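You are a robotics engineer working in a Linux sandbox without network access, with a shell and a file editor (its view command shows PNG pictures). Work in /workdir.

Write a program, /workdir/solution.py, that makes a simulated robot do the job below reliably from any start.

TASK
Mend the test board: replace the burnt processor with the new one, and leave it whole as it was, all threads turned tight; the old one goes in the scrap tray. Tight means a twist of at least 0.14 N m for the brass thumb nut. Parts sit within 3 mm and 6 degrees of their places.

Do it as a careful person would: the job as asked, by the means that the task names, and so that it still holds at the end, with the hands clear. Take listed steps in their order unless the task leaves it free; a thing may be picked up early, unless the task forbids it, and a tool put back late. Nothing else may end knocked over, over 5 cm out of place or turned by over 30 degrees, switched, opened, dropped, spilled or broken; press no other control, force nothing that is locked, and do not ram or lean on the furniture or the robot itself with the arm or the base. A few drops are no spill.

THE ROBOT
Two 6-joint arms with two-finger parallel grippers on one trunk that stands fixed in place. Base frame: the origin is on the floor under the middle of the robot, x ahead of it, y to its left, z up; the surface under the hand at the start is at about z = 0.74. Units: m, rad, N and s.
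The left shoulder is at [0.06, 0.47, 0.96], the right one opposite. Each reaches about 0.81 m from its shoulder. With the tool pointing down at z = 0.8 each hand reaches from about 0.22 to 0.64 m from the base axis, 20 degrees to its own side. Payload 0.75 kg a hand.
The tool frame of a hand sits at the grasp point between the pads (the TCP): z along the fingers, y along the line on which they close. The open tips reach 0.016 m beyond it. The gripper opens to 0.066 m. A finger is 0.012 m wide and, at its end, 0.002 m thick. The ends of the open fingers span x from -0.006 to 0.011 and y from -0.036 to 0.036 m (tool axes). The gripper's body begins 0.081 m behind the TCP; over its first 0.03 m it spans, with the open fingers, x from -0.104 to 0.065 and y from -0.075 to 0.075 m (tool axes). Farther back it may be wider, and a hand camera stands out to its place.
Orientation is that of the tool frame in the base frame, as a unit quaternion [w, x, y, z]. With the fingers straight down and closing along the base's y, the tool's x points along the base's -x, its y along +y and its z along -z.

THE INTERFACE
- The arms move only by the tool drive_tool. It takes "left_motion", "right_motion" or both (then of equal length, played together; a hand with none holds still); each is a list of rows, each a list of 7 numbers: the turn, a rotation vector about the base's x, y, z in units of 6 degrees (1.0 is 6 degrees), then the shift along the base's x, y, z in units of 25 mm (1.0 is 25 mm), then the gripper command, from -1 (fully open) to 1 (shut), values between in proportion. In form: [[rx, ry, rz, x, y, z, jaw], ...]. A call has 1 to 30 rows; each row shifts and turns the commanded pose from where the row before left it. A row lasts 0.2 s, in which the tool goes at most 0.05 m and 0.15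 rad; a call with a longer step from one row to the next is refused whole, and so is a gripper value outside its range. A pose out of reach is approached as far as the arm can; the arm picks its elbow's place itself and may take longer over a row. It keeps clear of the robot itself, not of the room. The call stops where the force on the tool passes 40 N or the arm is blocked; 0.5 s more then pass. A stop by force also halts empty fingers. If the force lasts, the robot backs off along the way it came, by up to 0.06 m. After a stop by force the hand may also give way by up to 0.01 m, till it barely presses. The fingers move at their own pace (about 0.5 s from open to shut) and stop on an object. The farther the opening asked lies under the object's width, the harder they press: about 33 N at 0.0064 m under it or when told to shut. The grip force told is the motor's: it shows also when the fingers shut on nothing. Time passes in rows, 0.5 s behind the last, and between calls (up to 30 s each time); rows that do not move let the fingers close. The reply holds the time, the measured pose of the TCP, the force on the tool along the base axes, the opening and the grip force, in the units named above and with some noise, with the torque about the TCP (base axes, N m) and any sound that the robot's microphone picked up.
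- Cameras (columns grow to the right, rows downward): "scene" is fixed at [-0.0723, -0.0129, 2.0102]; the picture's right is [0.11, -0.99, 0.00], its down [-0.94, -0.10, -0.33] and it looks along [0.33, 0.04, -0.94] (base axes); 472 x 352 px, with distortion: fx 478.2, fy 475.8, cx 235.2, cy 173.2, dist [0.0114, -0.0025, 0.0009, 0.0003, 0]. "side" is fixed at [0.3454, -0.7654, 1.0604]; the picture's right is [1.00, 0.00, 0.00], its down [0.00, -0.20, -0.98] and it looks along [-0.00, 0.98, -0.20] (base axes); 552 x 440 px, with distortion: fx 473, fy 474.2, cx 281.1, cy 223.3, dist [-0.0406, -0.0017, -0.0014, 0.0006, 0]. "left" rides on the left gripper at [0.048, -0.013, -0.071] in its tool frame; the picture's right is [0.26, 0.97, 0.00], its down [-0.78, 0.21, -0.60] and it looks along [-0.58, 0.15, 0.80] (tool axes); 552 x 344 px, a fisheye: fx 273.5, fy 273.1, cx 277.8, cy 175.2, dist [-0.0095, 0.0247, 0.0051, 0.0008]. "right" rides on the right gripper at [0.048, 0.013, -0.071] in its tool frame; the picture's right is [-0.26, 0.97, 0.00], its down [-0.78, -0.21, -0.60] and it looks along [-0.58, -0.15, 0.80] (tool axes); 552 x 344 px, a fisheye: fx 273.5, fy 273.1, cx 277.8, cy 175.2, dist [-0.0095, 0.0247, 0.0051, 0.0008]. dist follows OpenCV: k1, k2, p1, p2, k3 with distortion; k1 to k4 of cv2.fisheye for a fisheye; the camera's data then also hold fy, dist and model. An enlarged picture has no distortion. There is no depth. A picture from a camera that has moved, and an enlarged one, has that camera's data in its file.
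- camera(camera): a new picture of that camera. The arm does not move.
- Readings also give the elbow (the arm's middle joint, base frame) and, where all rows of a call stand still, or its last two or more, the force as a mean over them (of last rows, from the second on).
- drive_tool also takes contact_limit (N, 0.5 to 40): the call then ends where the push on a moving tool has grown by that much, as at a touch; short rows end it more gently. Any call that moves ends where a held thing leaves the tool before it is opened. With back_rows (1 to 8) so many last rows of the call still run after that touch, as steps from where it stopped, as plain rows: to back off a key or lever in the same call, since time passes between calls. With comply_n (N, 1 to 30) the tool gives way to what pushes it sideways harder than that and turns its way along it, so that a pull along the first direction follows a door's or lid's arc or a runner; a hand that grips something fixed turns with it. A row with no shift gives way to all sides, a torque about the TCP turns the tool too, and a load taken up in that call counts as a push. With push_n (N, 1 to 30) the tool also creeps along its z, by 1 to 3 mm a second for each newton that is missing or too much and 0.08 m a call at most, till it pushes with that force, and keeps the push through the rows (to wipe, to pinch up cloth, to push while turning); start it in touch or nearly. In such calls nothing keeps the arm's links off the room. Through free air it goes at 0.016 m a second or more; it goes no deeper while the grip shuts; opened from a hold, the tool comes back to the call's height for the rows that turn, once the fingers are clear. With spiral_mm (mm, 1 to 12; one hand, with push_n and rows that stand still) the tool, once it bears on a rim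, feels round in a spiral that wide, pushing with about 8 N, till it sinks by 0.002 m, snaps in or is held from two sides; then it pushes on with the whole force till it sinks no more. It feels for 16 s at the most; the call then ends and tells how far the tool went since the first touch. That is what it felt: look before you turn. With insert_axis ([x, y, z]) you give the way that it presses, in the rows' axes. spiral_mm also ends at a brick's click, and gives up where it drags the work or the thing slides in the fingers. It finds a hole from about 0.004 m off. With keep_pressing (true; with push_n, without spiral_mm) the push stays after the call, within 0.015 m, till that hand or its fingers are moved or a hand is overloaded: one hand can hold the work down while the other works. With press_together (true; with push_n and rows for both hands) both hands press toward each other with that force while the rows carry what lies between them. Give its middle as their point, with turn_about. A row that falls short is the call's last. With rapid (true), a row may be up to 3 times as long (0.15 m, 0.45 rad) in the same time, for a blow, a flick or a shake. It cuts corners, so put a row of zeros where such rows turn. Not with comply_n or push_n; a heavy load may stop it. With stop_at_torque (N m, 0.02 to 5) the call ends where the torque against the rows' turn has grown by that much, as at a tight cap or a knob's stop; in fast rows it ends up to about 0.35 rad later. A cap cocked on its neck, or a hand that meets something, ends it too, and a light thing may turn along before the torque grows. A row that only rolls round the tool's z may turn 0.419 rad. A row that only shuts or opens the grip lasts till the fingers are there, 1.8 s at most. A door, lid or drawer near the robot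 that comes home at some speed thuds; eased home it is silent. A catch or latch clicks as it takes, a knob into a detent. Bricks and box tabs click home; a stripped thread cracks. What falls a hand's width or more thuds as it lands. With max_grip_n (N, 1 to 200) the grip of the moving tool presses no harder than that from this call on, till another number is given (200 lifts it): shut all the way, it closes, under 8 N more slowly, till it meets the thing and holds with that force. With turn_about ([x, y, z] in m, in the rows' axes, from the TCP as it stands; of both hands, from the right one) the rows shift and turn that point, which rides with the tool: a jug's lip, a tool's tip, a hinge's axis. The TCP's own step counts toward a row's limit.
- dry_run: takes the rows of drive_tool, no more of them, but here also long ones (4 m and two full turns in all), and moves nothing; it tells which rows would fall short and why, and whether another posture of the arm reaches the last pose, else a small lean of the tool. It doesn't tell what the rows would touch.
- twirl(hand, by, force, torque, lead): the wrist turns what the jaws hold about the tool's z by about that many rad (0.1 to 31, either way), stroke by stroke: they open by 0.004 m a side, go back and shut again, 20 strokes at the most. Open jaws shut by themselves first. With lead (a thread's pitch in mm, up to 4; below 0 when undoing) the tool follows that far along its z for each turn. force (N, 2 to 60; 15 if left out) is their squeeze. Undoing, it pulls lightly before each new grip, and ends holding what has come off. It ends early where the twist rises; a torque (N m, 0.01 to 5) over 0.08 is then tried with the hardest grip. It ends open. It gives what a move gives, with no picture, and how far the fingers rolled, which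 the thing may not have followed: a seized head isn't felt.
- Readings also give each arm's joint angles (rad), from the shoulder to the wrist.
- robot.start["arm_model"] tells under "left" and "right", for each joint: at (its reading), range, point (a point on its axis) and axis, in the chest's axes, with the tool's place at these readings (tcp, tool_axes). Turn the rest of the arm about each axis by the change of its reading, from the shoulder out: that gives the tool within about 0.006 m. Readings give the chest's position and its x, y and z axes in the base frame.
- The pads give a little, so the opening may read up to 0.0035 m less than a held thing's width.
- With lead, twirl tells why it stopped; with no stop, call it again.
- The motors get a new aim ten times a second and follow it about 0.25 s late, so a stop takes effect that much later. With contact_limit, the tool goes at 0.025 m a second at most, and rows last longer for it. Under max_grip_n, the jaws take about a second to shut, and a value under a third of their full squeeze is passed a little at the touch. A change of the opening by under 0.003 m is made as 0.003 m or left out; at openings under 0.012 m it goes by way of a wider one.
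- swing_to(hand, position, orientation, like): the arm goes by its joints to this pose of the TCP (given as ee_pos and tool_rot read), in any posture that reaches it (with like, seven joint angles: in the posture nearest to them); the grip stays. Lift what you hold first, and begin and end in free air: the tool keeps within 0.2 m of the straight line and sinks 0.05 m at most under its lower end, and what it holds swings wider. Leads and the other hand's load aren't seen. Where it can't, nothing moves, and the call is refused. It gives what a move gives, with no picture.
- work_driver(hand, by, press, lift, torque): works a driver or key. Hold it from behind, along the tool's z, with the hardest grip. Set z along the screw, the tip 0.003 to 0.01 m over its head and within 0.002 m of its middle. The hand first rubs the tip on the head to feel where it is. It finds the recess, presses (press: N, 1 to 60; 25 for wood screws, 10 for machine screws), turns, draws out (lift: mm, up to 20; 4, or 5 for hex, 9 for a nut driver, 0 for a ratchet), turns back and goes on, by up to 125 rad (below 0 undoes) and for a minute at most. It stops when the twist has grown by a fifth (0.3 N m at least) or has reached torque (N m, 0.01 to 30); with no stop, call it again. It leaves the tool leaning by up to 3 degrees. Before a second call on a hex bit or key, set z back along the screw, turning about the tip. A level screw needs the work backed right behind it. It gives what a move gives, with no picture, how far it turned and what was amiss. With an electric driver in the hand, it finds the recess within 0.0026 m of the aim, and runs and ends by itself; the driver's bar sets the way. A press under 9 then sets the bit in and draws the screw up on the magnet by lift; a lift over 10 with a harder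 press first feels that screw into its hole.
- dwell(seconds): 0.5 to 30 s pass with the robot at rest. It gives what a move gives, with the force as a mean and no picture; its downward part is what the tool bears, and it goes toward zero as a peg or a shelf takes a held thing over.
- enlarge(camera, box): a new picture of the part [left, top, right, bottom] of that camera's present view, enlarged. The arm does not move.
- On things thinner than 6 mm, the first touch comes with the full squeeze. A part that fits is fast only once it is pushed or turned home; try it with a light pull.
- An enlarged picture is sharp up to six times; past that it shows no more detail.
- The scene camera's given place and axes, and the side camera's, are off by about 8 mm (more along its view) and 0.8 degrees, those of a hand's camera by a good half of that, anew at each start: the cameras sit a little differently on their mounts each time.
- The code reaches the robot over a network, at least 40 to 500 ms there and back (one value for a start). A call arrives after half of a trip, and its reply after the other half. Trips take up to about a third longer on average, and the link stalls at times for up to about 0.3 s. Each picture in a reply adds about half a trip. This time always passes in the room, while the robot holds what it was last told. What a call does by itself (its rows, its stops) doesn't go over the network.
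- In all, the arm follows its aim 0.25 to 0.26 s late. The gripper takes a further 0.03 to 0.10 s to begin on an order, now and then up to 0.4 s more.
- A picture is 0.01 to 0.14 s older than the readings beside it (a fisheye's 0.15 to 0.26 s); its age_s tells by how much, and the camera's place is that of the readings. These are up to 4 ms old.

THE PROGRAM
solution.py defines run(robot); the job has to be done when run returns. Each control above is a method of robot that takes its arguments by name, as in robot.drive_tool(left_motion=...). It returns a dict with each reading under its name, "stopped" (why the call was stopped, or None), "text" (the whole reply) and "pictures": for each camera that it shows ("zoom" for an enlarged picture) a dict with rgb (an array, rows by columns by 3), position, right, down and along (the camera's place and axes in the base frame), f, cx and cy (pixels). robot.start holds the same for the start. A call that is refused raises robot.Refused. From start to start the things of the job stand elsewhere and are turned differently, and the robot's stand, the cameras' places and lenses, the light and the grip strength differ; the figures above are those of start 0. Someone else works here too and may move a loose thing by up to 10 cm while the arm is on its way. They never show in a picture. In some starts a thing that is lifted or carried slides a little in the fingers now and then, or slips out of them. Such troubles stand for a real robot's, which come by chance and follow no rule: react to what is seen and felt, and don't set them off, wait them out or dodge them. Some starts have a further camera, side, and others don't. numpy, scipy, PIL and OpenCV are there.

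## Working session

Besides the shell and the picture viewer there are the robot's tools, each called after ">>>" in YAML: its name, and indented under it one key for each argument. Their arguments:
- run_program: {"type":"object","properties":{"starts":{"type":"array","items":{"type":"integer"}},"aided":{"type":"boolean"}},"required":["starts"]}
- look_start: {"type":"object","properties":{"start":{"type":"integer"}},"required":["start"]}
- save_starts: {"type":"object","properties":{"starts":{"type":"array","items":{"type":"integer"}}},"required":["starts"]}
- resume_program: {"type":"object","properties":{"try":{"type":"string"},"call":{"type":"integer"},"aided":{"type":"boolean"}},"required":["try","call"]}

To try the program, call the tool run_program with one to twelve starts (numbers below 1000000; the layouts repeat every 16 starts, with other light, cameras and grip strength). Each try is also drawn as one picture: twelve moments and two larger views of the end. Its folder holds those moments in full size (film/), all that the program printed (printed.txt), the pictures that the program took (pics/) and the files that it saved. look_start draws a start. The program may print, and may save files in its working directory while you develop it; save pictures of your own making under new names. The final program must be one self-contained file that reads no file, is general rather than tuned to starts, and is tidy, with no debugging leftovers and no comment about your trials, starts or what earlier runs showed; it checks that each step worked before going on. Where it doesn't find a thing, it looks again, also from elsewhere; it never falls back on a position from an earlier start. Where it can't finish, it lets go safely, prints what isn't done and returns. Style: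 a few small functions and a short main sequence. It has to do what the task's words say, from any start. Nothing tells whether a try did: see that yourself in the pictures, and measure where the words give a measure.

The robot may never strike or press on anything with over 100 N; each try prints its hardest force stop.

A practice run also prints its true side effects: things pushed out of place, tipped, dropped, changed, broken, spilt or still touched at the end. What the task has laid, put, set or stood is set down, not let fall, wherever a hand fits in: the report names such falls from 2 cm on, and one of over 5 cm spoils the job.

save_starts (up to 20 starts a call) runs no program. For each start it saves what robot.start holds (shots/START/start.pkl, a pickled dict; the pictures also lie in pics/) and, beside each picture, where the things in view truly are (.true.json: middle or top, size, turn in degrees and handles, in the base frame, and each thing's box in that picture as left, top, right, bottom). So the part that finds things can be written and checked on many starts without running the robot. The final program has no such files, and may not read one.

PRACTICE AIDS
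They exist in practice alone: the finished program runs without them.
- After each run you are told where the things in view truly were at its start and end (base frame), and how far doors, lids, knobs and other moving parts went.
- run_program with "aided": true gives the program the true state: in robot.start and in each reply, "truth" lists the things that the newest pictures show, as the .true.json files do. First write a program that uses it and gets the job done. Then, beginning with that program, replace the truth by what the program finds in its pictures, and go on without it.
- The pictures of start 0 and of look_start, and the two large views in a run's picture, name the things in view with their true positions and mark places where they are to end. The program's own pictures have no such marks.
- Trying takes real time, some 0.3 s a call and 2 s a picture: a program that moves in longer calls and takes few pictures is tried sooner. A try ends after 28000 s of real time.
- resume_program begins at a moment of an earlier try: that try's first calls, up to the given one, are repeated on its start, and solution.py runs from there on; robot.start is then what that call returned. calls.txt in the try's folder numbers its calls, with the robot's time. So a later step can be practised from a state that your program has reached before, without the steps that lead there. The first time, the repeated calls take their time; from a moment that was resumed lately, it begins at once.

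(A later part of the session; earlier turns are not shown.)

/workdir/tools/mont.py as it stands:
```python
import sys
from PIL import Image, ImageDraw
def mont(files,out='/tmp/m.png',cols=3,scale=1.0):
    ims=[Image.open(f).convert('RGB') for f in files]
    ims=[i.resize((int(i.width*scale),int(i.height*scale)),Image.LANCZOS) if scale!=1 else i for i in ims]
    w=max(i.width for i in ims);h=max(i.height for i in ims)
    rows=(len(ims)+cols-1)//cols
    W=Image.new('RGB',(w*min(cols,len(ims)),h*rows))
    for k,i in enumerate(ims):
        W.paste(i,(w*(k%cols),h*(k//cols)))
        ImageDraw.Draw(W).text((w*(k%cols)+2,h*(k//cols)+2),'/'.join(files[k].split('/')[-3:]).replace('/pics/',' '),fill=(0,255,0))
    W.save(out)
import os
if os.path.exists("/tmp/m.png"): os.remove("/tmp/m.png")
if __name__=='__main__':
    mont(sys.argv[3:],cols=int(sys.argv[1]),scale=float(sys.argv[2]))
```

```bash
cd /workdir && wc -l src/* exp/* tools/* && cat src/a_base.py src/b_view.py
```

```text
   94 src/a_base.py
  216 src/b_view.py
  241 src/c_arm.py
   60 src/z_dev.py
   15 exp/e1.py
   19 exp/e2.py
   15 exp/e3.py
   21 exp/e4.py
   21 exp/e5.py
   17 exp/e6.py
   16 exp/e7.py
   11 exp/e8.py
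   23 exp/lib.py
   41 tools/ba.py
    4 tools/build.sh
   44 tools/cam.py
   28 tools/devlib.py
   39 tools/gauge.py
   23 tools/kin.py
   32 tools/loc.py
   16 tools/mont.py
   18 tools/plot.py
   19 tools/poses.py
 1033 total
"""Replace the burnt processor of the test board.

All places are given in the board's frame: the origin lies under the middle of the socket,
x runs from the memory slots to the ports, y along the clamp bar, and z is the base's height.
The hand cameras track the print on the circuit board, which tells where the hands truly are.
"""
import cv2
import numpy as np
from numpy.linalg import inv, norm
from scipy.ndimage import map_coordinates
from scipy.optimize import least_squares
from scipy.spatial.transform import Rotation

MM = 0.001
DEG = np.pi / 180
TABLE = 0.740
PCB = 0.754
PCB_SIDE = 0.170
TIP = 0.016
OPEN = 0.066


class Trouble(Exception):
    """A step that did not work."""


# ---------------------------------------------------------------- geometry

def frame(place=(0, 0, 0), turn=(0, 0, 0)):
    pose = np.eye(4)
    pose[:3, :3] = cv2.Rodrigues(np.array(turn, float))[0]
    pose[:3, 3] = place
    return pose


def frame_of_axes(place, axes):
    return frame(place, Rotation.from_matrix(np.transpose(axes)).as_rotvec())


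def upright(x, y, z, yaw=0.0):
    return frame((x, y, z), (0, 0, yaw))


def downward(x, y, z, yaw=0.0):
    """The tool with its fingers straight down; at yaw 0 they close along y."""
    return upright(x, y, z, yaw) @ np.diag([-1.0, 1, -1, 1])


def nudged(pose, shift=(0, 0, 0), turn=(0, 0, 0)):
    """The pose shifted, and turned about its own origin, along the fixed axes."""
    moved = frame(turn=turn) @ pose
    moved[:3, 3] = pose[:3, 3] + shift
    return moved


def raised(pose, height):
    return nudged(pose, (0, 0, height))


def gap(goal, pose):
    """The turn and the shift that lead from pose to goal."""
    turn = Rotation.from_matrix(goal[:3, :3] @ pose[:3, :3].T).as_rotvec()
    return np.r_[turn, goal[:3, 3] - pose[:3, 3]]


def carry(pose, points):
    return np.asarray(points) @ pose[:3, :3].T + pose[:3, 3]


def yaw_of(pose):
    return np.arctan2(-pose[0, 1], pose[1, 1])


def wrapped(angle, period=2 * np.pi):
    return (angle + period / 2) % period - period / 2


def cuboid(length, width, low, high):
    return np.array([[x * length / 2, y * width / 2, z]
                     for z in (high, low) for x, y in ((1, 1), (-1, 1), (-1, -1), (1, -1))])


def cylinder(radius, low, high):
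    angles = np.arange(24) * 15 * DEG
    return np.array([[radius * np.cos(a), radius * np.sin(a), z] for z in (high, low) for a in angles])


def finger(width, side):
    """The corners of the last 2 cm of a finger in the tool frame."""
    corners = np.array([[x, y, 16] for x in (-1, 9) for y in (0, 1.6)]
                       + [[x, y, -4] for x in (-8, 12.9) for y in (1.9, 10.6)]) * MM
    return (corners + (0, width / 2, 0)) * (1, side, 1)


# ---------------------------------------------------------------- pictures

class View:
    """A picture with its lens and its camera's pose."""

    def __init__(self, picture):
        self.rgb = picture["rgb"].astype(np.float32)
        self.focus = np.array([picture["f"], picture.get("fy", picture["f"])])
        self.centre = np.array([picture["cx"], picture["cy"]])
        self.model = picture.get("model")
        self.dist = picture.get("dist")
        self.pose = frame_of_axes(picture["position"], [picture[a] for a in ("right", "down", "along")])

    def project(self, points, pose=None):
        pose = self.pose if pose is None else pose
        local = (np.asarray(points) - pose[:3, 3]) @ pose[:3, :3]
        k = self.dist
        if self.model == "fisheye":
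            radius = norm(local[..., :2], axis=-1, keepdims=True) + 1e-12
            angle = np.arctan2(radius, local[..., 2:])
            flat = local[..., :2] / radius * angle * np.polyval([k[3], k[2], k[1], k[0], 1], angle ** 2)
        else:
            flat = local[..., :2] / np.maximum(local[..., 2:], 1e-4)
            if self.model:
                flat = flat * np.polyval([k[1], k[0], 1], (flat ** 2).sum(-1, keepdims=True))
        return flat * self.focus + self.centre

    def box_round(self, points):
        pixels = self.project(points)
        size = self.rgb.shape[1::-1]
        low = np.clip(pixels.min(0), 0, np.subtract(size, 40))
        return [int(v) for v in (*low, *np.clip(pixels.max(0), low + 40, size))]

    def flatten(self, grid, image=None):
        """The picture as it would lie on a grid of places; black where it shows nothing."""
        pixels = np.clip(self.project(grid), -9, 9999).astype(np.float32)
        return cv2.remap(self.rgb if image is None else image, pixels, None, cv2.INTER_CUBIC)


def grid(pose, half, step):
    """Square-spaced places on the xy plane of a pose; rows run along x."""
    along = np.arange(-round(half / step), round(half / step) + 1) * step
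    return carry(pose, np.stack(np.broadcast_arrays(along[:, None], along[None, :], 0.0), -1))


def blurred(image, sigma):
    return cv2.GaussianBlur(image.astype(np.float32), (0, 0), sigma)


def redness(rgb):
    return rgb[..., 0] - (rgb[..., 1] + rgb[..., 2]) / 2


def is_red(rgb):
    red, green, blue = np.moveaxis(rgb + 4, -1, 0)
    return (red > 1.25 * green) & (red > 1.15 * blue) & (green < 1.35 * blue)


def blobs(mask, places, bridge=1):
    """The smallest rectangles round the patches of a mask: (pose, length, width, fill)."""
    step = norm(places[1, 0] - places[0, 0])
    mask = cv2.morphologyEx(mask.astype(np.uint8), cv2.MORPH_CLOSE, np.ones((bridge, bridge)))
    found = []
    for contour in cv2.findContours(mask, cv2.RETR_EXTERNAL, cv2.CHAIN_APPROX_SIMPLE)[0]:
        corners = places[contour[:, 0, 1], contour[:, 0, 0]]
        (x, y), sides, angle = cv2.minAreaRect(corners[:, :2].astype(np.float32))
        if min(sides) > 2 * step:
            yaw = wrapped((angle + 90 * (sides[1] > sides[0])) * DEG, np.pi)
            fill = cv2.contourArea(contour) * step ** 2 / np.prod(sides)
            found.append((upright(x, y, corners[0, 2], yaw), max(sides) + step, min(sides) + step, fill))
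    return found


def trace(score, corners, reach):
    """Points on the hull of corners, with the nearby places where the score falls most steeply."""
    hull = cv2.convexHull(corners.astype(np.float32), returnPoints=False)[:, 0]
    first, second = hull, np.roll(hull, -1)
    lengths = norm(corners[second] - corners[first], axis=1)
    spots = np.linspace(0, lengths.sum(), 200, endpoint=False) + 0.5
    edge = np.minimum(np.searchsorted(np.cumsum(lengths), spots), len(hull) - 1)
    share = (1 - (np.cumsum(lengths)[edge] - spots) / lengths[edge])[:, None]
    mix = np.eye(len(corners))[first[edge]] * (1 - share) + np.eye(len(corners))[second[edge]] * share
    normals = (corners[second] - corners[first])[edge, ::-1] * (1, -1) / lengths[edge, None]
    steps = np.arange(-reach - 1, reach + 1.1, 0.5)
    probes = (mix @ corners)[:, None] + steps[None, :, None] * normals[:, None]
    profile = map_coordinates(score, [probes[..., 1], probes[..., 0]], order=1, cval=np.nan)
    fall = np.nan_to_num(profile[:, :-2] - profile[:, 2:])
    best = (fall * (1 - 0.5 * (steps[1:-1] / (reach + 1)) ** 2))[:, 1:-1].argmax(1) + 1
    before, peak, after = (fall[np.arange(len(best)), best + d] for d in (-1, 0, 1))
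    offset = steps[best + 1] + np.clip((after - before) / (4 * (2 * peak - before - after) + 1e-6), -0.5, 0.5)
    seen = np.isfinite(profile[:, len(steps) // 2])
    sharp = seen & (peak > max(1.0, 0.2 * np.percentile(peak[seen], 70) if seen.any() else 0))
    return mix[sharp], normals[sharp], ((mix @ corners) * normals).sum(1)[sharp] + offset[sharp], seen.sum()


def fit_outlines(scores, shapes, spread, reaches):
    """Fit convex outlines to the edges of score pictures.

    shapes(x) gives the corners in each picture; spread is how far x may lie from zero.
    Returns x and the share of the visible outline that lies on an edge.
    """
    x = np.zeros(len(spread))

    def misses(x):
        return np.concatenate([((mix @ corners) * normals).sum(1) - found
                               for corners, (mix, normals, found, _) in zip(shapes(x * spread), traces)])

    for reach in reaches:
        traces = [trace(score, corners, reach) for score, corners in zip(scores, shapes(x * spread))]
        soft = max(reach / 4, 0.7)
        x = least_squares(lambda x: np.r_[softened(misses(x), soft), 3 * soft * x], x, max_nfev=12).x
    return x * spread, (abs(misses(x)) < 1.5).sum() / max(sum(t[3] for t in traces), 60)


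def softened(misses, scale):
    """Residuals whose squares grow only slowly beyond scale."""
    return np.sign(misses) * scale * np.sqrt(np.log1p((misses / scale) ** 2))


# ---------------------------------------------------------------- the board as a landmark

MAP_STEP = 0.4 * MM
MAP = grid(upright(0, 0, PCB), 0.12, MAP_STEP)
PATCH = 16


def print_of(flat):
    """The fine print of the circuit board in a flattened picture, and where it is seen."""
    seen = cv2.morphologyEx(is_red(blurred(flat, 2.5)).astype(np.uint8), cv2.MORPH_CLOSE, np.ones((7, 7)))
    seen = cv2.erode(seen, np.ones((5, 5)))
    light = np.log(np.maximum(flat[..., 1] + 0.3 * flat[..., 0], 0) + 10)
    return np.clip(blurred(light, 1.0) - blurred(light, 3), -0.15, 0.15) * seen, seen


def match_print(view, known, reach):
    """Places on the board, and the pixels at which the view shows them."""
    fine, seen = print_of(view.flatten(MAP))
    known = np.pad(known, reach)
    pairs = []
    for row in range(PATCH, len(fine) - PATCH, PATCH):
        for col in range(PATCH, len(fine) - PATCH, PATCH):
            patch = np.s_[row - PATCH:row + PATCH + 1, col - PATCH:col + PATCH + 1]
            if seen[patch].mean() < 0.7:
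                continue
            around = known[row - PATCH:row + PATCH + 1 + 2 * reach, col - PATCH:col + PATCH + 1 + 2 * reach]
            likeness = cv2.matchTemplate(around, fine[patch], cv2.TM_CCOEFF_NORMED)
            _, top, _, (j, i) = cv2.minMaxLoc(likeness)
            if top > 0.35 and 0 < min(i, j) and max(i, j) < 2 * reach:
                sides = np.array([likeness[i - 1:i + 2:2, j], likeness[i, j - 1:j + 2:2]])
                peak = (i, j) + (sides[:, 1] - sides[:, 0]) / (4 * top - 2 * sides.sum(1) + 1e-9)
                pairs.append([row, col, *(peak - reach + (row, col))])
    if len(pairs) < 12:
        return None
    pairs = np.array(pairs)
    agree = cv2.findHomography(pairs[:, :2], pairs[:, 2:], cv2.RANSAC, 1 + reach / 60, maxIters=8000)[1]
    if agree is None or agree.sum() < 12:
        return None
    shown, true = (MAP[0, 0] + np.c_[p, np.zeros(len(p))] * MAP_STEP
                   for p in np.hsplit(pairs[agree[:, 0] > 0], 2))
    return true, view.project(shown)


class Bench:
    """The fixed camera, tied to the board, and the map of the board's print."""

    def __init__(self, robot):
        self.robot = robot
        self.shift = np.eye(4)
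        self.overview = self.look()
        board = self.outline_board()
        self.base = inv(board)
        self.shift = self.base
        self.align()
        quarters = [self.zoom(carry(upright(x, y, PCB), cuboid(0.1, 0.1, 0, 0)))
                    for x in (-0.042, 0.042) for y in (-0.042, 0.042)]
        prints, seen = zip(*(print_of(view.flatten(MAP)) for view in quarters))
        self.known = (sum(prints) / np.maximum(sum(seen), 1)).astype(np.float32)

    def look(self):
        view = View(self.robot.camera(camera="scene")["pictures"]["scene"])
        view.pose = self.shift @ view.pose
        return view

    def zoom(self, points):
        view = View(self.robot.enlarge(camera="scene", box=self.overview.box_round(points))["pictures"]["zoom"])
        view.pose = self.shift @ view.pose
        return view

    def outline_board(self):
        places = grid(upright(0.45, 0, PCB), 0.6, 2.5 * MM)
        reds = blobs(is_red(self.overview.flatten(places)), places, bridge=7)
        squares = [(abs(length - PCB_SIDE) + abs(width - PCB_SIDE) + 0.03 * (1 - fill), pose)
                   for pose, length, width, fill in reds]
        miss, pose = min(squares, key=lambda s: s[0], default=(1, None))
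        if miss > 0.04:
            raise Trouble("the test board is not in sight")
        return upright(pose[0, 3], pose[1, 3], 0, wrapped(yaw_of(pose), np.pi / 2))

    def align(self):
        """Correct the camera's pose so that the circuit board's outline fits."""
        self.overview.pose = self.shift @ self.overview.pose
        slab = cuboid(PCB_SIDE, PCB_SIDE, -1.6 * MM, 0)
        view = self.zoom(carry(upright(0, 0, PCB), slab * 1.12))

        def lying(x):
            return frame(x[:3] + (0, 0, PCB), x[3:])

        x, match = fit_outlines([blurred(redness(view.rgb), 0.8)], lambda x: [view.project(carry(lying(x), slab))],
                                np.array([0.01, 0.01, 0.02, 0.01, 0.01, 0.05]), (10, 5, 3, 2))
        if match < 0.6:
            raise Trouble("the outline of the test board is hidden")
        correction = upright(0, 0, PCB) @ inv(lying(x))
        self.shift = correction @ self.shift
        self.overview.pose = correction @ self.overview.pose
```

```bash
cd /workdir && cat src/c_arm.py src/z_dev.py exp/lib.py tools/build.sh tools/devlib.py
```

```text
# ---------------------------------------------------------------- the arms

JOINTS = [0, 1, 3, 4, 5, 6]
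STRAIGHT_ELBOW = 0.196


class Arm:
    """One arm: its joints' readings, their errors, and moves that allow for friction."""

    def __init__(self, robot, side, bench):
        self.robot, self.side, self.bench = robot, side, bench
        model, chest = robot.start["arm_model"][side], np.array(robot.start["chest position"])
        self.zero = np.array(model["at"])[JOINTS]
        self.points = np.array(model["point"])[JOINTS] + chest
        self.axes = np.array([a / norm(a) for a in np.array(model["axis"])[JOINTS]])
        self.limits = np.array(model["range"])[JOINTS] + np.outer([5, 1, 5, 5, 5, 6], (0.01, -0.01))
        self.limits[2, 0] = STRAIGHT_ELBOW + 0.2
        self.home = frame_of_axes(model["tcp"] + chest, model["tool_axes"])
        self.told_mount = inv(self.home) @ View(robot.start["pictures"][side]).pose
        self.mount = self.told_mount
        self.error = np.zeros(15)
        self.doubt = np.diag(np.r_[np.array([1.2, 1.2, 1.5, 2.5, 2.5, 4]) * DEG, np.array([20, 20, 4]) * MM,
                                   np.array([1.5, 1, 0.01]) * MM, np.array([0.5, 0.5, 0.01]) * DEG] ** 2)
        self.aim = None
        self.bias = np.zeros((2, 6))
        self.opening = OPEN
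        self.read(robot.start)
        self.last_seen = self.joints
        self.lens = None

    def read(self, reply):
        self.reply = reply
        self.width = reply[self.side + "_grip_width"]
        turn = Rotation.from_quat(np.roll(reply[self.side + "_tool_rot"], -1)).as_rotvec()
        self.joints = self.descend_on(frame(reply[self.side + "_ee_pos"], turn),
                                      np.array(reply[self.side + "_joint angles"])[JOINTS])[0]

    def chain(self, joints):
        """The tool's pose in the base frame, and how it turns and shifts with each joint."""
        pose, axes, points = np.eye(4), [], []
        for axis, point, angle in zip(self.axes, self.points, joints - self.zero):
            axes.append(pose[:3, :3] @ axis)
            points.append(carry(pose, point))
            link = frame(turn=axis * angle)
            link[:3, 3] = point - link[:3, :3] @ point
            pose = pose @ link
        pose = pose @ self.home
        return pose, np.c_[axes, np.cross(axes, pose[:3, 3] - points)].T

    def pose(self, joints=None, error=None):
        """Where the tool truly is, in the board's frame."""
        joints = self.joints if joints is None else joints
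        error = self.error if error is None else error
        flange = self.bench.base @ self.chain(joints + error[:6])[0]
        return nudged(flange, error[6:9]) @ frame(error[9:12], error[12:])

    def descend_on(self, goal, joints):
        """Joint angles that bring the chain to a pose in the base frame, and the miss that is left."""
        for _ in range(25):
            pose, jacobian = self.chain(joints)
            miss = gap(goal, pose)
            if norm(miss) < 2e-6:
                break
            step = np.linalg.solve(jacobian.T @ jacobian + 1e-5 * np.eye(6), jacobian.T @ miss)
            joints = joints + step / max(1, abs(step[:5]).max() / 0.4)
            joints[2] = max(joints[2], STRAIGHT_ELBOW + 0.05)
        return joints, norm(miss)

    def exact(self, goal):
        """The readings at which the tool truly has this pose, or None if it is out of reach."""
        goal = inv(self.bench.base) @ nudged(goal @ inv(frame(self.error[9:12], self.error[12:])), -self.error[6:9])
        offset = goal[:2, 3] - self.points[0, :2]
        heading = np.arctan2(offset[1], offset[0]) * self.axes[0, 2]
        joints, miss = self.descend_on(goal, np.array([heading, 0.5, 1.4, 0, 1.3, 0]))
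        joints -= self.error[:6]
        joints[5] = wrapped(joints[5])
        inside = (joints > self.limits[:, 0]).all() and (joints < self.limits[:, 1]).all()
        return joints if inside and miss < 1e-4 else None

    def outward(self, pose):
        away = pose[:3, 3] - carry(self.bench.base, self.points[0])
        return away * (1, 1, 0) / norm(away[:2])

    def reaching(self, goal, most=45 * DEG):
        """The goal, leaning as little as it takes to reach it, and that lean."""
        axis = np.cross(self.outward(goal), (0, 0, 1))
        if self.exact(goal) is not None:
            return goal, 0.0
        if self.exact(nudged(goal, turn=axis * most)) is None:
            return None, np.inf
        least = 0.0
        for _ in range(8):
            lean = (least + most) / 2
            least, most = (lean, most) if self.exact(nudged(goal, turn=axis * lean)) is None else (least, lean)
        return nudged(goal, turn=axis * most), most

    def solve(self, goal):
        goal, _ = self.reaching(goal)
        if goal is None:
            raise Trouble(f"the {self.side} arm does not reach its goal")
        return self.exact(goal)

    def lead(self, joints, way=0):
        """The command at which the joints come to rest at these angles, when they arrive going this way."""
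        reach = norm(self.chain(joints)[0][:2, 3] - self.points[0, :2])
        back, forth = self.bias + 1e-3 * np.array([[-2.2, -72 * reach, -13, -2.2, -3.8, -3],
                                                   [2.2, -8 * reach, 0, 2.2, 3.8, 3]])
        return joints + (back + forth) / 2 + way * (forth - back) / 2

    def swing(self, joints):
        """Go by the joints; unlike the rows, this names the command outright."""
        self.aim = self.lead(joints)
        pose = self.chain(self.aim)[0]
        self.read(self.robot.swing_to(hand=self.side, position=pose[:3, 3].tolist(),
                                      orientation=np.roll(Rotation.from_matrix(pose[:3, :3]).as_quat(), 1).tolist(),
                                      like=np.insert(joints, 2, 0).tolist()))

    def drive(self, aims, **options):
        """Send joint commands as rows; tells whether they ran to their end."""
        jaw = float(np.clip(1 - 2 * self.opening / OPEN, -1, 1))
        poses = [self.chain(aim)[0] for aim in (self.aim, *aims)]
        steps = [gap(after, before) / np.repeat([6 * DEG, 0.025], 3) for before, after in zip(poses, poses[1:])]
        rows = [[*step.tolist(), jaw] for step in steps]
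        for first in range(0, len(rows), 30):
            self.read(self.robot.drive_tool(**{self.side + "_motion": rows[first:first + 30]}, **options))
            if self.reply["stopped"]:
                self.aim = self.joints
                return False
        self.aim = aims[-1]
        return True

    def play(self, path, **options):
        """Drive through joint waypoints, each joint aimed past its point by what its friction holds back."""
        at, way, aims = self.joints, np.zeros(6), []
        for joints in path:
            moving = abs(joints - at) > 0.0006
            way, at = np.where(moving, np.sign(joints - at), way), np.where(moving, joints, at)
            aims.append(self.lead(joints, way))
        return self.drive(aims, **options)

    def move(self, goal, stride=0.02, **options):
        """Go to a pose along a straight line."""
        start, end = self.pose(), self.solve(goal)
        shift = goal[:3, 3] - start[:3, 3]
        count = int(max(norm(shift) / stride, abs(end - self.joints).max() / min(5 * stride, 0.1)) + 1)
        path = []
        for share in np.arange(1, count) / count:
            between = self.pose(self.joints + share * (end - self.joints))
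            between[:3, 3] = start[:3, 3] + share * shift
            path.append(self.solve(between))
        return self.play(path + [end], **options)

    def grip(self, opening, **options):
        self.opening = opening
        return self.drive([self.aim], **options)

    def roll(self, angle, step=0.35, **options):
        """Turn the last joint alone to this angle."""
        count = int(abs(angle - self.aim[5]) / step) + 1
        return self.drive(np.linspace(self.aim, np.r_[self.aim[:5], angle], count + 1)[1:], **options)

    def relax(self):
        self.drive([np.r_[self.lead(self.joints)[:3], self.aim[3:]]])

    def trim(self, goal, across=0.45 * MM, up=1.0 * MM):
        """Take up what friction has left of a move, the last bit with the wrist alone."""
        end = self.solve(goal)
        for _ in range(4):
            miss = gap(self.pose(end), self.pose())
            if abs(miss[5]) < up and norm(miss[3:5]) < 2 * MM and norm(miss[:3]) < 1.2 * DEG:
                break
            change = end - self.joints
            self.play([end])
            self.bias += 0.6 * np.clip(end - self.joints, -0.008, 0.008) * [change < -0.002, change > 0.002]
        self.relax()
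        for _ in range(8):
            miss = gap(self.pose(end), self.pose())
            if norm(miss[3:5]) < across:
                return True
            wrist = self.chain(self.joints)[1][2:5, 3:]
            self.drive([self.aim + np.r_[0, 0, 0, np.linalg.solve(wrist, miss[2:5] * (0.5, 0.9, 0.9))]])
        return False

    def snap(self, box=None):
        """A picture from the hand, whole or enlarged, placed by the arm's present error."""
        if box is None:
            view = self.lens = View(self.robot.camera(camera=self.side)["pictures"][self.side])
        else:
            view = View(self.robot.enlarge(camera=self.side, box=box)["pictures"]["zoom"])
        view.pose = self.pose() @ self.mount
        return view

    def zoom(self, points):
        self.lens.pose = self.pose() @ self.mount
        return self.snap(self.lens.box_round(points))

    def locate(self):
        """Correct the arm's error by the board's print; tells whether the print was seen."""
        view = self.snap()
        travel = np.minimum(abs(self.joints - self.last_seen), 1.0)
        drift = 0.001 + 0.006 * travel[:5].max() + 0.005 * travel
        self.doubt += np.diag(np.r_[drift, [0.2 * MM] * 3, np.zeros(6)] ** 2)
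        self.last_seen = self.joints
        weight, start = np.linalg.cholesky(inv(self.doubt)).T, self.error
        fit = None
        for reach in (90 if self.doubt[6, 6] > 2e-4 else 30, 8, 3):
            pairs = match_print(view, self.bench.known, reach)
            if pairs is None:
                break
            fit = least_squares(lambda error: np.r_[
                softened((view.project(pairs[0], self.pose(error=error) @ self.mount) - pairs[1]).ravel(), 0.5) / 0.6,
                weight @ (error - start)], self.error, x_scale=0.01)
            self.error = fit.x
            view.pose = self.pose() @ self.mount
        if pairs is None:
            self.error = start
            return False
        self.doubt = inv(fit.jac.T @ fit.jac)
        return True

    def find_fingers(self):
        """Learn how the camera sits on the hand from the fingertips' outline at two openings."""
        shots = []
        for opening in (0.02, 0.055):
            self.grip(opening)
            view = self.snap([150, 40, 400, 240])
            shots += [(view, finger(self.width, side)) for side in (-1, 1)]
        scores = [-blurred(view.rgb.max(-1), 1.0) for view, _ in shots]

        def mount(x):
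            return frame(x[:3], x[3:]) @ self.told_mount

        def shapes(x):
            return [view.project(corners, mount(x)) for view, corners in shots]

        spread = np.r_[[5 * MM] * 3, [0.15 * DEG] * 3]
        x, match = fit_outlines(scores, shapes, spread, (45, 30, 20, 12, 6, 3, 2))
        self.mount = mount(x)
        return match




# ======== DEV ONLY
import pickle, time
np.set_printoptions(precision=2, suppress=True, linewidth=200)
LOG = []
class Spy:
    def __init__(s, robot):
        s._r = robot; s.start = robot.start; s.Refused = robot.Refused; s.n = 0; s.truth = robot.start.get('truth')
    def __getattr__(s, name):
        def call(**kw):
            r = getattr(s._r, name)(**kw); s.n += 1
            if 'truth' in r: s.truth = r['truth']
            extra = [f'{k}={v}' for k, v in r.items() if k not in ('text', 'truth', 'pictures', 'time', 'taken', 'stopped') and not k.startswith(('left_', 'right_', 'chest', 'left joints', 'right joints')) and 'times' not in k and not k.startswith(('stops so', 'stopped in'))]
            if r.get('stopped') or extra: print(f'   [{s.n} {name}] stopped={r.get("stopped")}', *extra)
            LOG.append((s.n, name, kw, {k: v for k, v in r.items() if k != 'pictures'}))
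            return r
        return call
def true_of(robot, name):
    return [(t['centre'], t['yaw'], t['tilt']) for t in robot.truth or [] if name in t['name'] and 'centre' in t]
def tell(arm, tag, goal=None):
    p = arm.pose(); r = arm.reply; s = arm.side
    txt = f'{arm.robot.n:4d} t{r["time"]:.0f} {tag}: at {(p[:3,3]-(0,0,TABLE))/MM} lean {p[:2,2]/DEG} yaw {yaw_of(p)/DEG:.1f} F {r[s+"_force"]} w {arm.width/MM:.1f} g {r[s+"_grasp_force"]}'
    if goal is not None:
        g = gap(p, goal); txt += f' off {g[3:]/MM}'
    print(txt)
def side_look(robot, bench, p, half=0.05):
    if 'side' not in robot.start['pictures']: return
    v = View(robot.start['pictures']['side']); v.pose = bench.base @ v.pose
    robot.enlarge(camera='side', box=v.box_round(np.array(p) + cuboid(2*half, 0, -half*.8, half*.8)))
def save_state(name, **things):
    def strip(o): return {k: v for k, v in o.__dict__.items() if k not in ('robot', 'bench')}
    pickle.dump({k: strip(v) if hasattr(v, '__dict__') else v for k, v in things.items()}, open(name + '.pkl', 'wb'))
def load_state(robot, path):
    d = pickle.load(open(path, 'rb')); bench = Bench.__new__(Bench); bench.__dict__.update(d['bench']); bench.robot = robot
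    arms = {}
    for s in ('left', 'right'):
        a = Arm.__new__(Arm); a.__dict__.update(d[s]); a.robot = robot; a.bench = bench; arms[s] = a
    return bench, arms, d
import copyreg
def _mk(d):
    v = View.__new__(View); v.__dict__.update(d); return v
def save_state(name, bench, arms, **more):
    def strip(o): return {k: (None if isinstance(v, View) else v) for k, v in o.__dict__.items() if k not in ('robot', 'bench')}
    pickle.dump(dict(bench=strip(bench), overview=bench.overview.__dict__, left=strip(arms['left']), right=strip(arms['right']), **more), open(name + '.pkl', 'wb'))
    print('saved', name, 'at call', bench.robot.n)
_load = load_state
def load_state(robot, path):
    bench, arms, d = _load(robot, path); bench.overview = _mk(d['overview']); return bench, arms, d
def run(robot):
    robot = Spy(robot)
    try: experiment(robot)
    finally: pickle.dump(LOG, open('log.pkl', 'wb'))
def setup(robot):
    class B0: base = np.eye(4)
    arms = {s: Arm(robot, s, B0) for s in ('left', 'right')}
    for s, y in (('left', .52), ('right', -.52)): arms[s].swing(arms[s].solve(downward(0.3, y, 1.02)))
    bench = Bench(robot)
    for a in arms.values(): a.bench = bench
    return bench, arms
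def calibrate(a):
    side = 1 if a.side == 'left' else -1
    a.move(downward(-0.06, 0.16 * side, 0.88), stride=0.04); print(a.find_fingers()); a.grip(OPEN)
    for yaw in (0, -2.0, 1.8):
        a.move(downward(-0.02, 0.03 * side, 0.91, yaw), stride=0.04); print(a.locate(), a.error[:6]/DEG, a.error[6:12]/MM, a.error[12:]/DEG)
def yaw_for(a, x, y, z, q6):
    return q6 - a.solve(downward(x, y, z))[5]
def unscrew(a, y):
    yaw = yaw_for(a, 0, y, 0.804, -2.9); a.opening = 0.036
    for z in (0.84, 0.82, 0.804):
        g = downward(0, y, z, yaw); a.move(g); a.locate(); tell(a, 'seen', g); a.trim(g)
    for k in range(12):
        a.grip(0.0, max_grip_n=30); a.roll(2.9, 0.2); p = a.pose(); aim = a.aim
        a.move(raised(p, 0.005))
        if a.pose()[2, 3] > p[2, 3] + 0.0025: break
        a.drive([aim]); a.grip(0.036); a.roll(-2.9); g = raised(g, 0.0009); a.locate(); tell(a, 'back', g); a.trim(g, 0.8 * MM, 1.2 * MM)
    print('strokes', k + 1); tell(a, 'off', g)
    return g[2, 3] + 0.0005 - 0.784
def put(a, g, high, opening, press=0.004):
    p = a.pose(); a.move(raised(p, high - p[2, 3]), stride=0.01)
    a.move(raised(g, high - g[2, 3])); print(a.locate()); a.move(raised(g, 0.008), stride=0.01); print(a.locate()); a.snap([170, 30, 390, 230]); a.trim(raised(g, 0.008))
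    a.move(raised(g, -press), stride=0.002); tell(a, 'pressed', g); a.relax(); p = a.pose(); a.grip(opening); a.snap([170, 30, 390, 230]); a.move(raised(p, 0.03), stride=0.01); a.snap()
    a.move(raised(p, 0.86 - p[2, 3])); return p
#!/bin/bash
cd /workdir; cat src/[a-y]_*.py > solution.py
if [ -n "$1" ]; then cat src/z_dev.py exp/lib.py "$1" >> solution.py; fi
python3 -m py_compile solution.py
import glob,pickle,json,os
_src=''.join(open(f).read() for f in sorted(glob.glob('/workdir/src/[a-y]_*.py')))
exec(compile(_src,'/tmp/_all.py','exec')); open('/tmp/_all.py','w').write(_src)
np.set_printoptions(precision=2,suppress=True,linewidth=200)
def show(ims,cols=3,out='/tmp/m.png',scale=1):
    ims=[np.clip(i,0,255).astype(np.uint8) for i in ims]; ims=[np.dstack([i]*3) if i.ndim==2 else i for i in ims]
    if scale!=1: ims=[cv2.resize(i,None,fx=scale,fy=scale,interpolation=cv2.INTER_AREA) for i in ims]
    h=max(i.shape[0] for i in ims); w=max(i.shape[1] for i in ims); rows=-(-len(ims)//cols)
    W=np.zeros((h*rows,w*min(cols,len(ims)),3),np.uint8)
    for k,i in enumerate(ims): W[k//cols*h:k//cols*h+i.shape[0],k%cols*w:k%cols*w+i.shape[1]]=i
    cv2.imwrite(out,W[...,::-1])
from PIL import Image
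def pic(path):
    j=json.load(open(path.replace('.png','.json'))); j['rgb']=np.array(Image.open(path).convert('RGB')); return j
def state(path):
    d=pickle.load(open(path,'rb')); bench=Bench.__new__(Bench); bench.__dict__.update(d['bench']); arms={}
    for s in ('left','right'):
        a=Arm.__new__(Arm); a.__dict__.update(d[s]); a.bench=bench; arms[s]=a
    return bench,arms,d
def pnp(view,known,start):
    view.pose=start
    for reach in (40,8,3):
        pairs=match_print(view,known,reach)
        if pairs is None: return None
        P=view.pose
        f=least_squares(lambda x: softened((view.project(pairs[0],nudged(P,x[3:],x[:3]))-pairs[1]).ravel(),.5),np.zeros(6),x_scale=.01)
        view.pose=nudged(P,f.x[3:],f.x[:3])
    return view.pose,len(pairs[0]),np.sqrt((f.fun**2).mean())
```

View /workdir/start0/pics/000_scene.png

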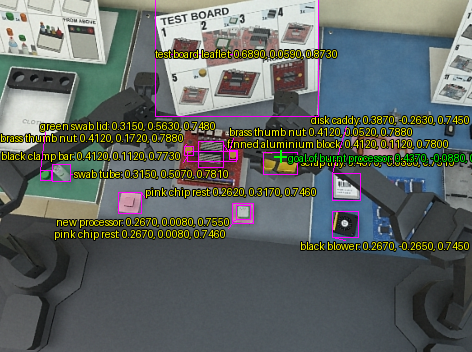

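```bash
cd /workdir && python3 tools/mont.py 4 0.6 runs/016_start0/pics/{281,287,331,338,348,354,358,359}_zoom.png; cat exp/e6.py exp/e7.py; cat shots/0/pics/*scene.true.json | head -c 3500; ls shots/0 shots/0/pics
```

```text
def experiment(robot):
    bench, arms, d = load_state(robot, '/workdir/runs/014_start0/s2.pkl'); a = arms['left']; a.read(robot.start)
    def nut(): return true_of(robot, 'nut')[0]
    a.roll(2.9); a.locate(); tell(a, 'rolled'); print(nut())
    yaw = yaw_of(a.pose())
    g = downward(0.0008, 0.0596, 0.813, yaw)
    a.move(g); a.locate(); a.trim(g); a.locate(); tell(a, 'over', g); print(nut()); side_look(robot, bench, (0, 0.06, 0.8), 0.03)
    a.move(raised(g, -0.008), stride=0.002); a.locate(); tell(a, 'down', g); print(nut()); side_look(robot, bench, (0, 0.06, 0.8), 0.03)
    for k in range(9):
        ok = a.roll(-2.9, step=0.14, stop_at_torque=0.1); a.locate(); tell(a, 'turned', g); print(nut(), a.joints[5], a.reply['left_torque'])
        if k < 2: side_look(robot, bench, (0, 0.06, 0.8), 0.03)
        if not ok: print(a.reply['text'][-300:]); break
        if k == 0:
            p = a.pose(); a.move(raised(p, 0.004)); tell(a, 'pulled', p)
            if a.pose()[2, 3] > p[2, 3] + 0.0025: return
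        a.relax(); a.grip(0.034); a.roll(2.9); a.locate(); a.trim(downward(0, 0.06, 0.808 - 0.0009 * k, yaw)); a.grip(0.0)
    save_state('s3', bench, arms)
def experiment(robot):
    bench, arms = setup(robot); a = arms['left']; calibrate(a)
    for y, spot in ((0.06, (0.06, 0.14)), (-0.06, (-0.14, 0.05))):
        h = unscrew(a, y); a.move(raised(a.pose(), 0.008))
        print(h, true_of(robot, 'nut')); put(a, downward(*spot, TABLE + h), 0.835, 0.04); print(true_of(robot, 'nut'))
    a.opening = OPEN
    for z in (0.86, 0.825):
        g = downward(0, 0, z, -np.pi / 2); a.move(g); a.locate(); a.snap([170, 30, 390, 230]); tell(a, 'seen', g); a.trim(g)
    save_state('s4', bench, arms)
    g = downward(0, 0, 0.795, -np.pi / 2); a.move(g, stride=0.005); a.locate(); tell(a, 'seen', g); a.trim(g); a.grip(0.0); tell(a, 'gripped', g); a.snap()
    a.move(raised(g, 0.025), stride=0.003); a.locate(); tell(a, 'lifted', g); side_look(robot, bench, (0, 0, 0.79), 0.06); print(true_of(robot, 'block'), true_of(robot, 'bar'))
    put(a, downward(-0.02, 0.2, 0.795 - 0.023, -np.pi / 2), 0.825, OPEN); print(true_of(robot, 'block'), true_of(robot, 'bar'))
    for yaw in (0, -np.pi / 2):
        g = downward(0, 0, 0.82, yaw); a.move(g); a.locate(); a.snap([190, 20, 370, 180])
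    side_look(robot, bench, (0, 0, 0.765), 0.045); print([t for t in robot.truth if 'processor' in t['name']])
    save_state('s5', bench, arms)
{"time_s": 0.0, "things": [{"name": "new processor", "centre": [0.267, 0.008, 0.755], "size": [0.038, 0.038, 0.004], "yaw": -86.0, "tilt": 0, "foot_top_z": [0.753, 0.757], "box": [236, 205, 250, 219]}, {"name": "finned aluminium block", "centre": [0.412, 0.112, 0.78], "size": [0.058, 0.058, 0.034], "yaw": -90.0, "tilt": 0, "foot_top_z": [0.763, 0.797], "box": [198, 141, 223, 167]}, {"name": "black clamp bar", "centre": [0.412, 0.112, 0.773], "size": [0.136, 0.013, 0.009], "yaw": -90.0, "tilt": 0, "foot_top_z": [0.769, 0.778], "box": [187, 151, 236, 161]}, {"name": "brass thumb nut", "centre": [0.412, 0.172, 0.788], "size": [0.022, 0.022, 0.021], "yaw": -90.0, "tilt": 0, "foot_top_z": [0.778, 0.799], "box": [184, 146, 193, 155]}, {"name": "brass thumb nut", "centre": [0.412, 0.052, 0.788], "size": [0.022, 0.022, 0.021], "yaw": -90.0, "tilt": 0, "foot_top_z": [0.778, 0.799], "box": [229, 150, 237, 159]}, {"name": "rig scrap", "top": [0.437, -0.088, 0.744], "size": [0.104, 0.079], "yaw": -90.0}, {"name": "pink chip rest", "centre": [0.262, 0.317, 0.746], "size": [0.056, 0.056, 0.013], "yaw": -90.0, "tilt": 0, "foot_top_z": [0.74, 0.753], "box": [118, 192, 141, 213]}, {"name": "pink chip rest", "centre": [0.267, 0.008, 0.746], "size": [0.056, 0.056, 0.013], "yaw": -86.0, "tilt": 0, "foot_top_z": [0.74, 0.753], "box": [232, 203, 253, 223]}, {"name": "scrap tray", "centre": [0.437, -0.088, 0.751], "size": [0.11, 0.085, 0.022], "yaw": -90.0, "tilt": 0, "foot_top_z": [0.74, 0.762], "box": [263, 152, 297, 174]}, {"name": "swab tube", "centre": [0.315, 0.507, 0.781], "size": [0.024, 0.024, 0.083], "yaw": -90.0, "tilt": 0, "foot_top_z": [0.74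, 0.823], "box": [52, 164, 70, 181]}, {"name": "black blower", "centre": [0.267, -0.265, 0.745], "size": [0.06, 0.06, 0.01], "yaw": -98.0, "tilt": 0, "foot_top_z": [0.74, 0.75], "box": [332, 211, 358, 237]}, {"name": "disk caddy", "centre": [0.387, -0.263, 0.745], "size": [0.07, 0.1, 0.01], "yaw": -87.0, "tilt": 0, "foot_top_z": [0.74, 0.749], "box": [332, 173, 360, 200]}, {"name": "test board leaflet", "centre": [0.689, 0.059, 0.873], "size": [0.42, 0.193, 0.265], "yaw": -72.0, "tilt": 0, "foot_top_z": [0.74, 1.005], "box": [155, -7, 318, 116]}, {"name": "green swab lid", "centre": [0.315, 0.563, 0.748], "size": [0.026, 0.026, 0.016], "yaw": -90.0, "tilt": 0, "foot_top_z": [0.74, 0.756], "box": [40, 170, 51, 180]}, {"name": "yellow dusting brush", "centre": [0.315, 0.62, 0.785], "size": [0.027, 0.014, 0.09], "yaw": -90.0, "tilt": 0, "foot_top_z": [0.74, 0.83]}]}shots/0:
pics
start.pkl

shots/0/pics:
000_left.json
000_left.png
000_left.true.json
000_right.json
000_right.png
000_right.true.json
000_scene.json
000_scene.png
000_scene.true.json
000_side.json
000_side.png
000_side.true.json
```

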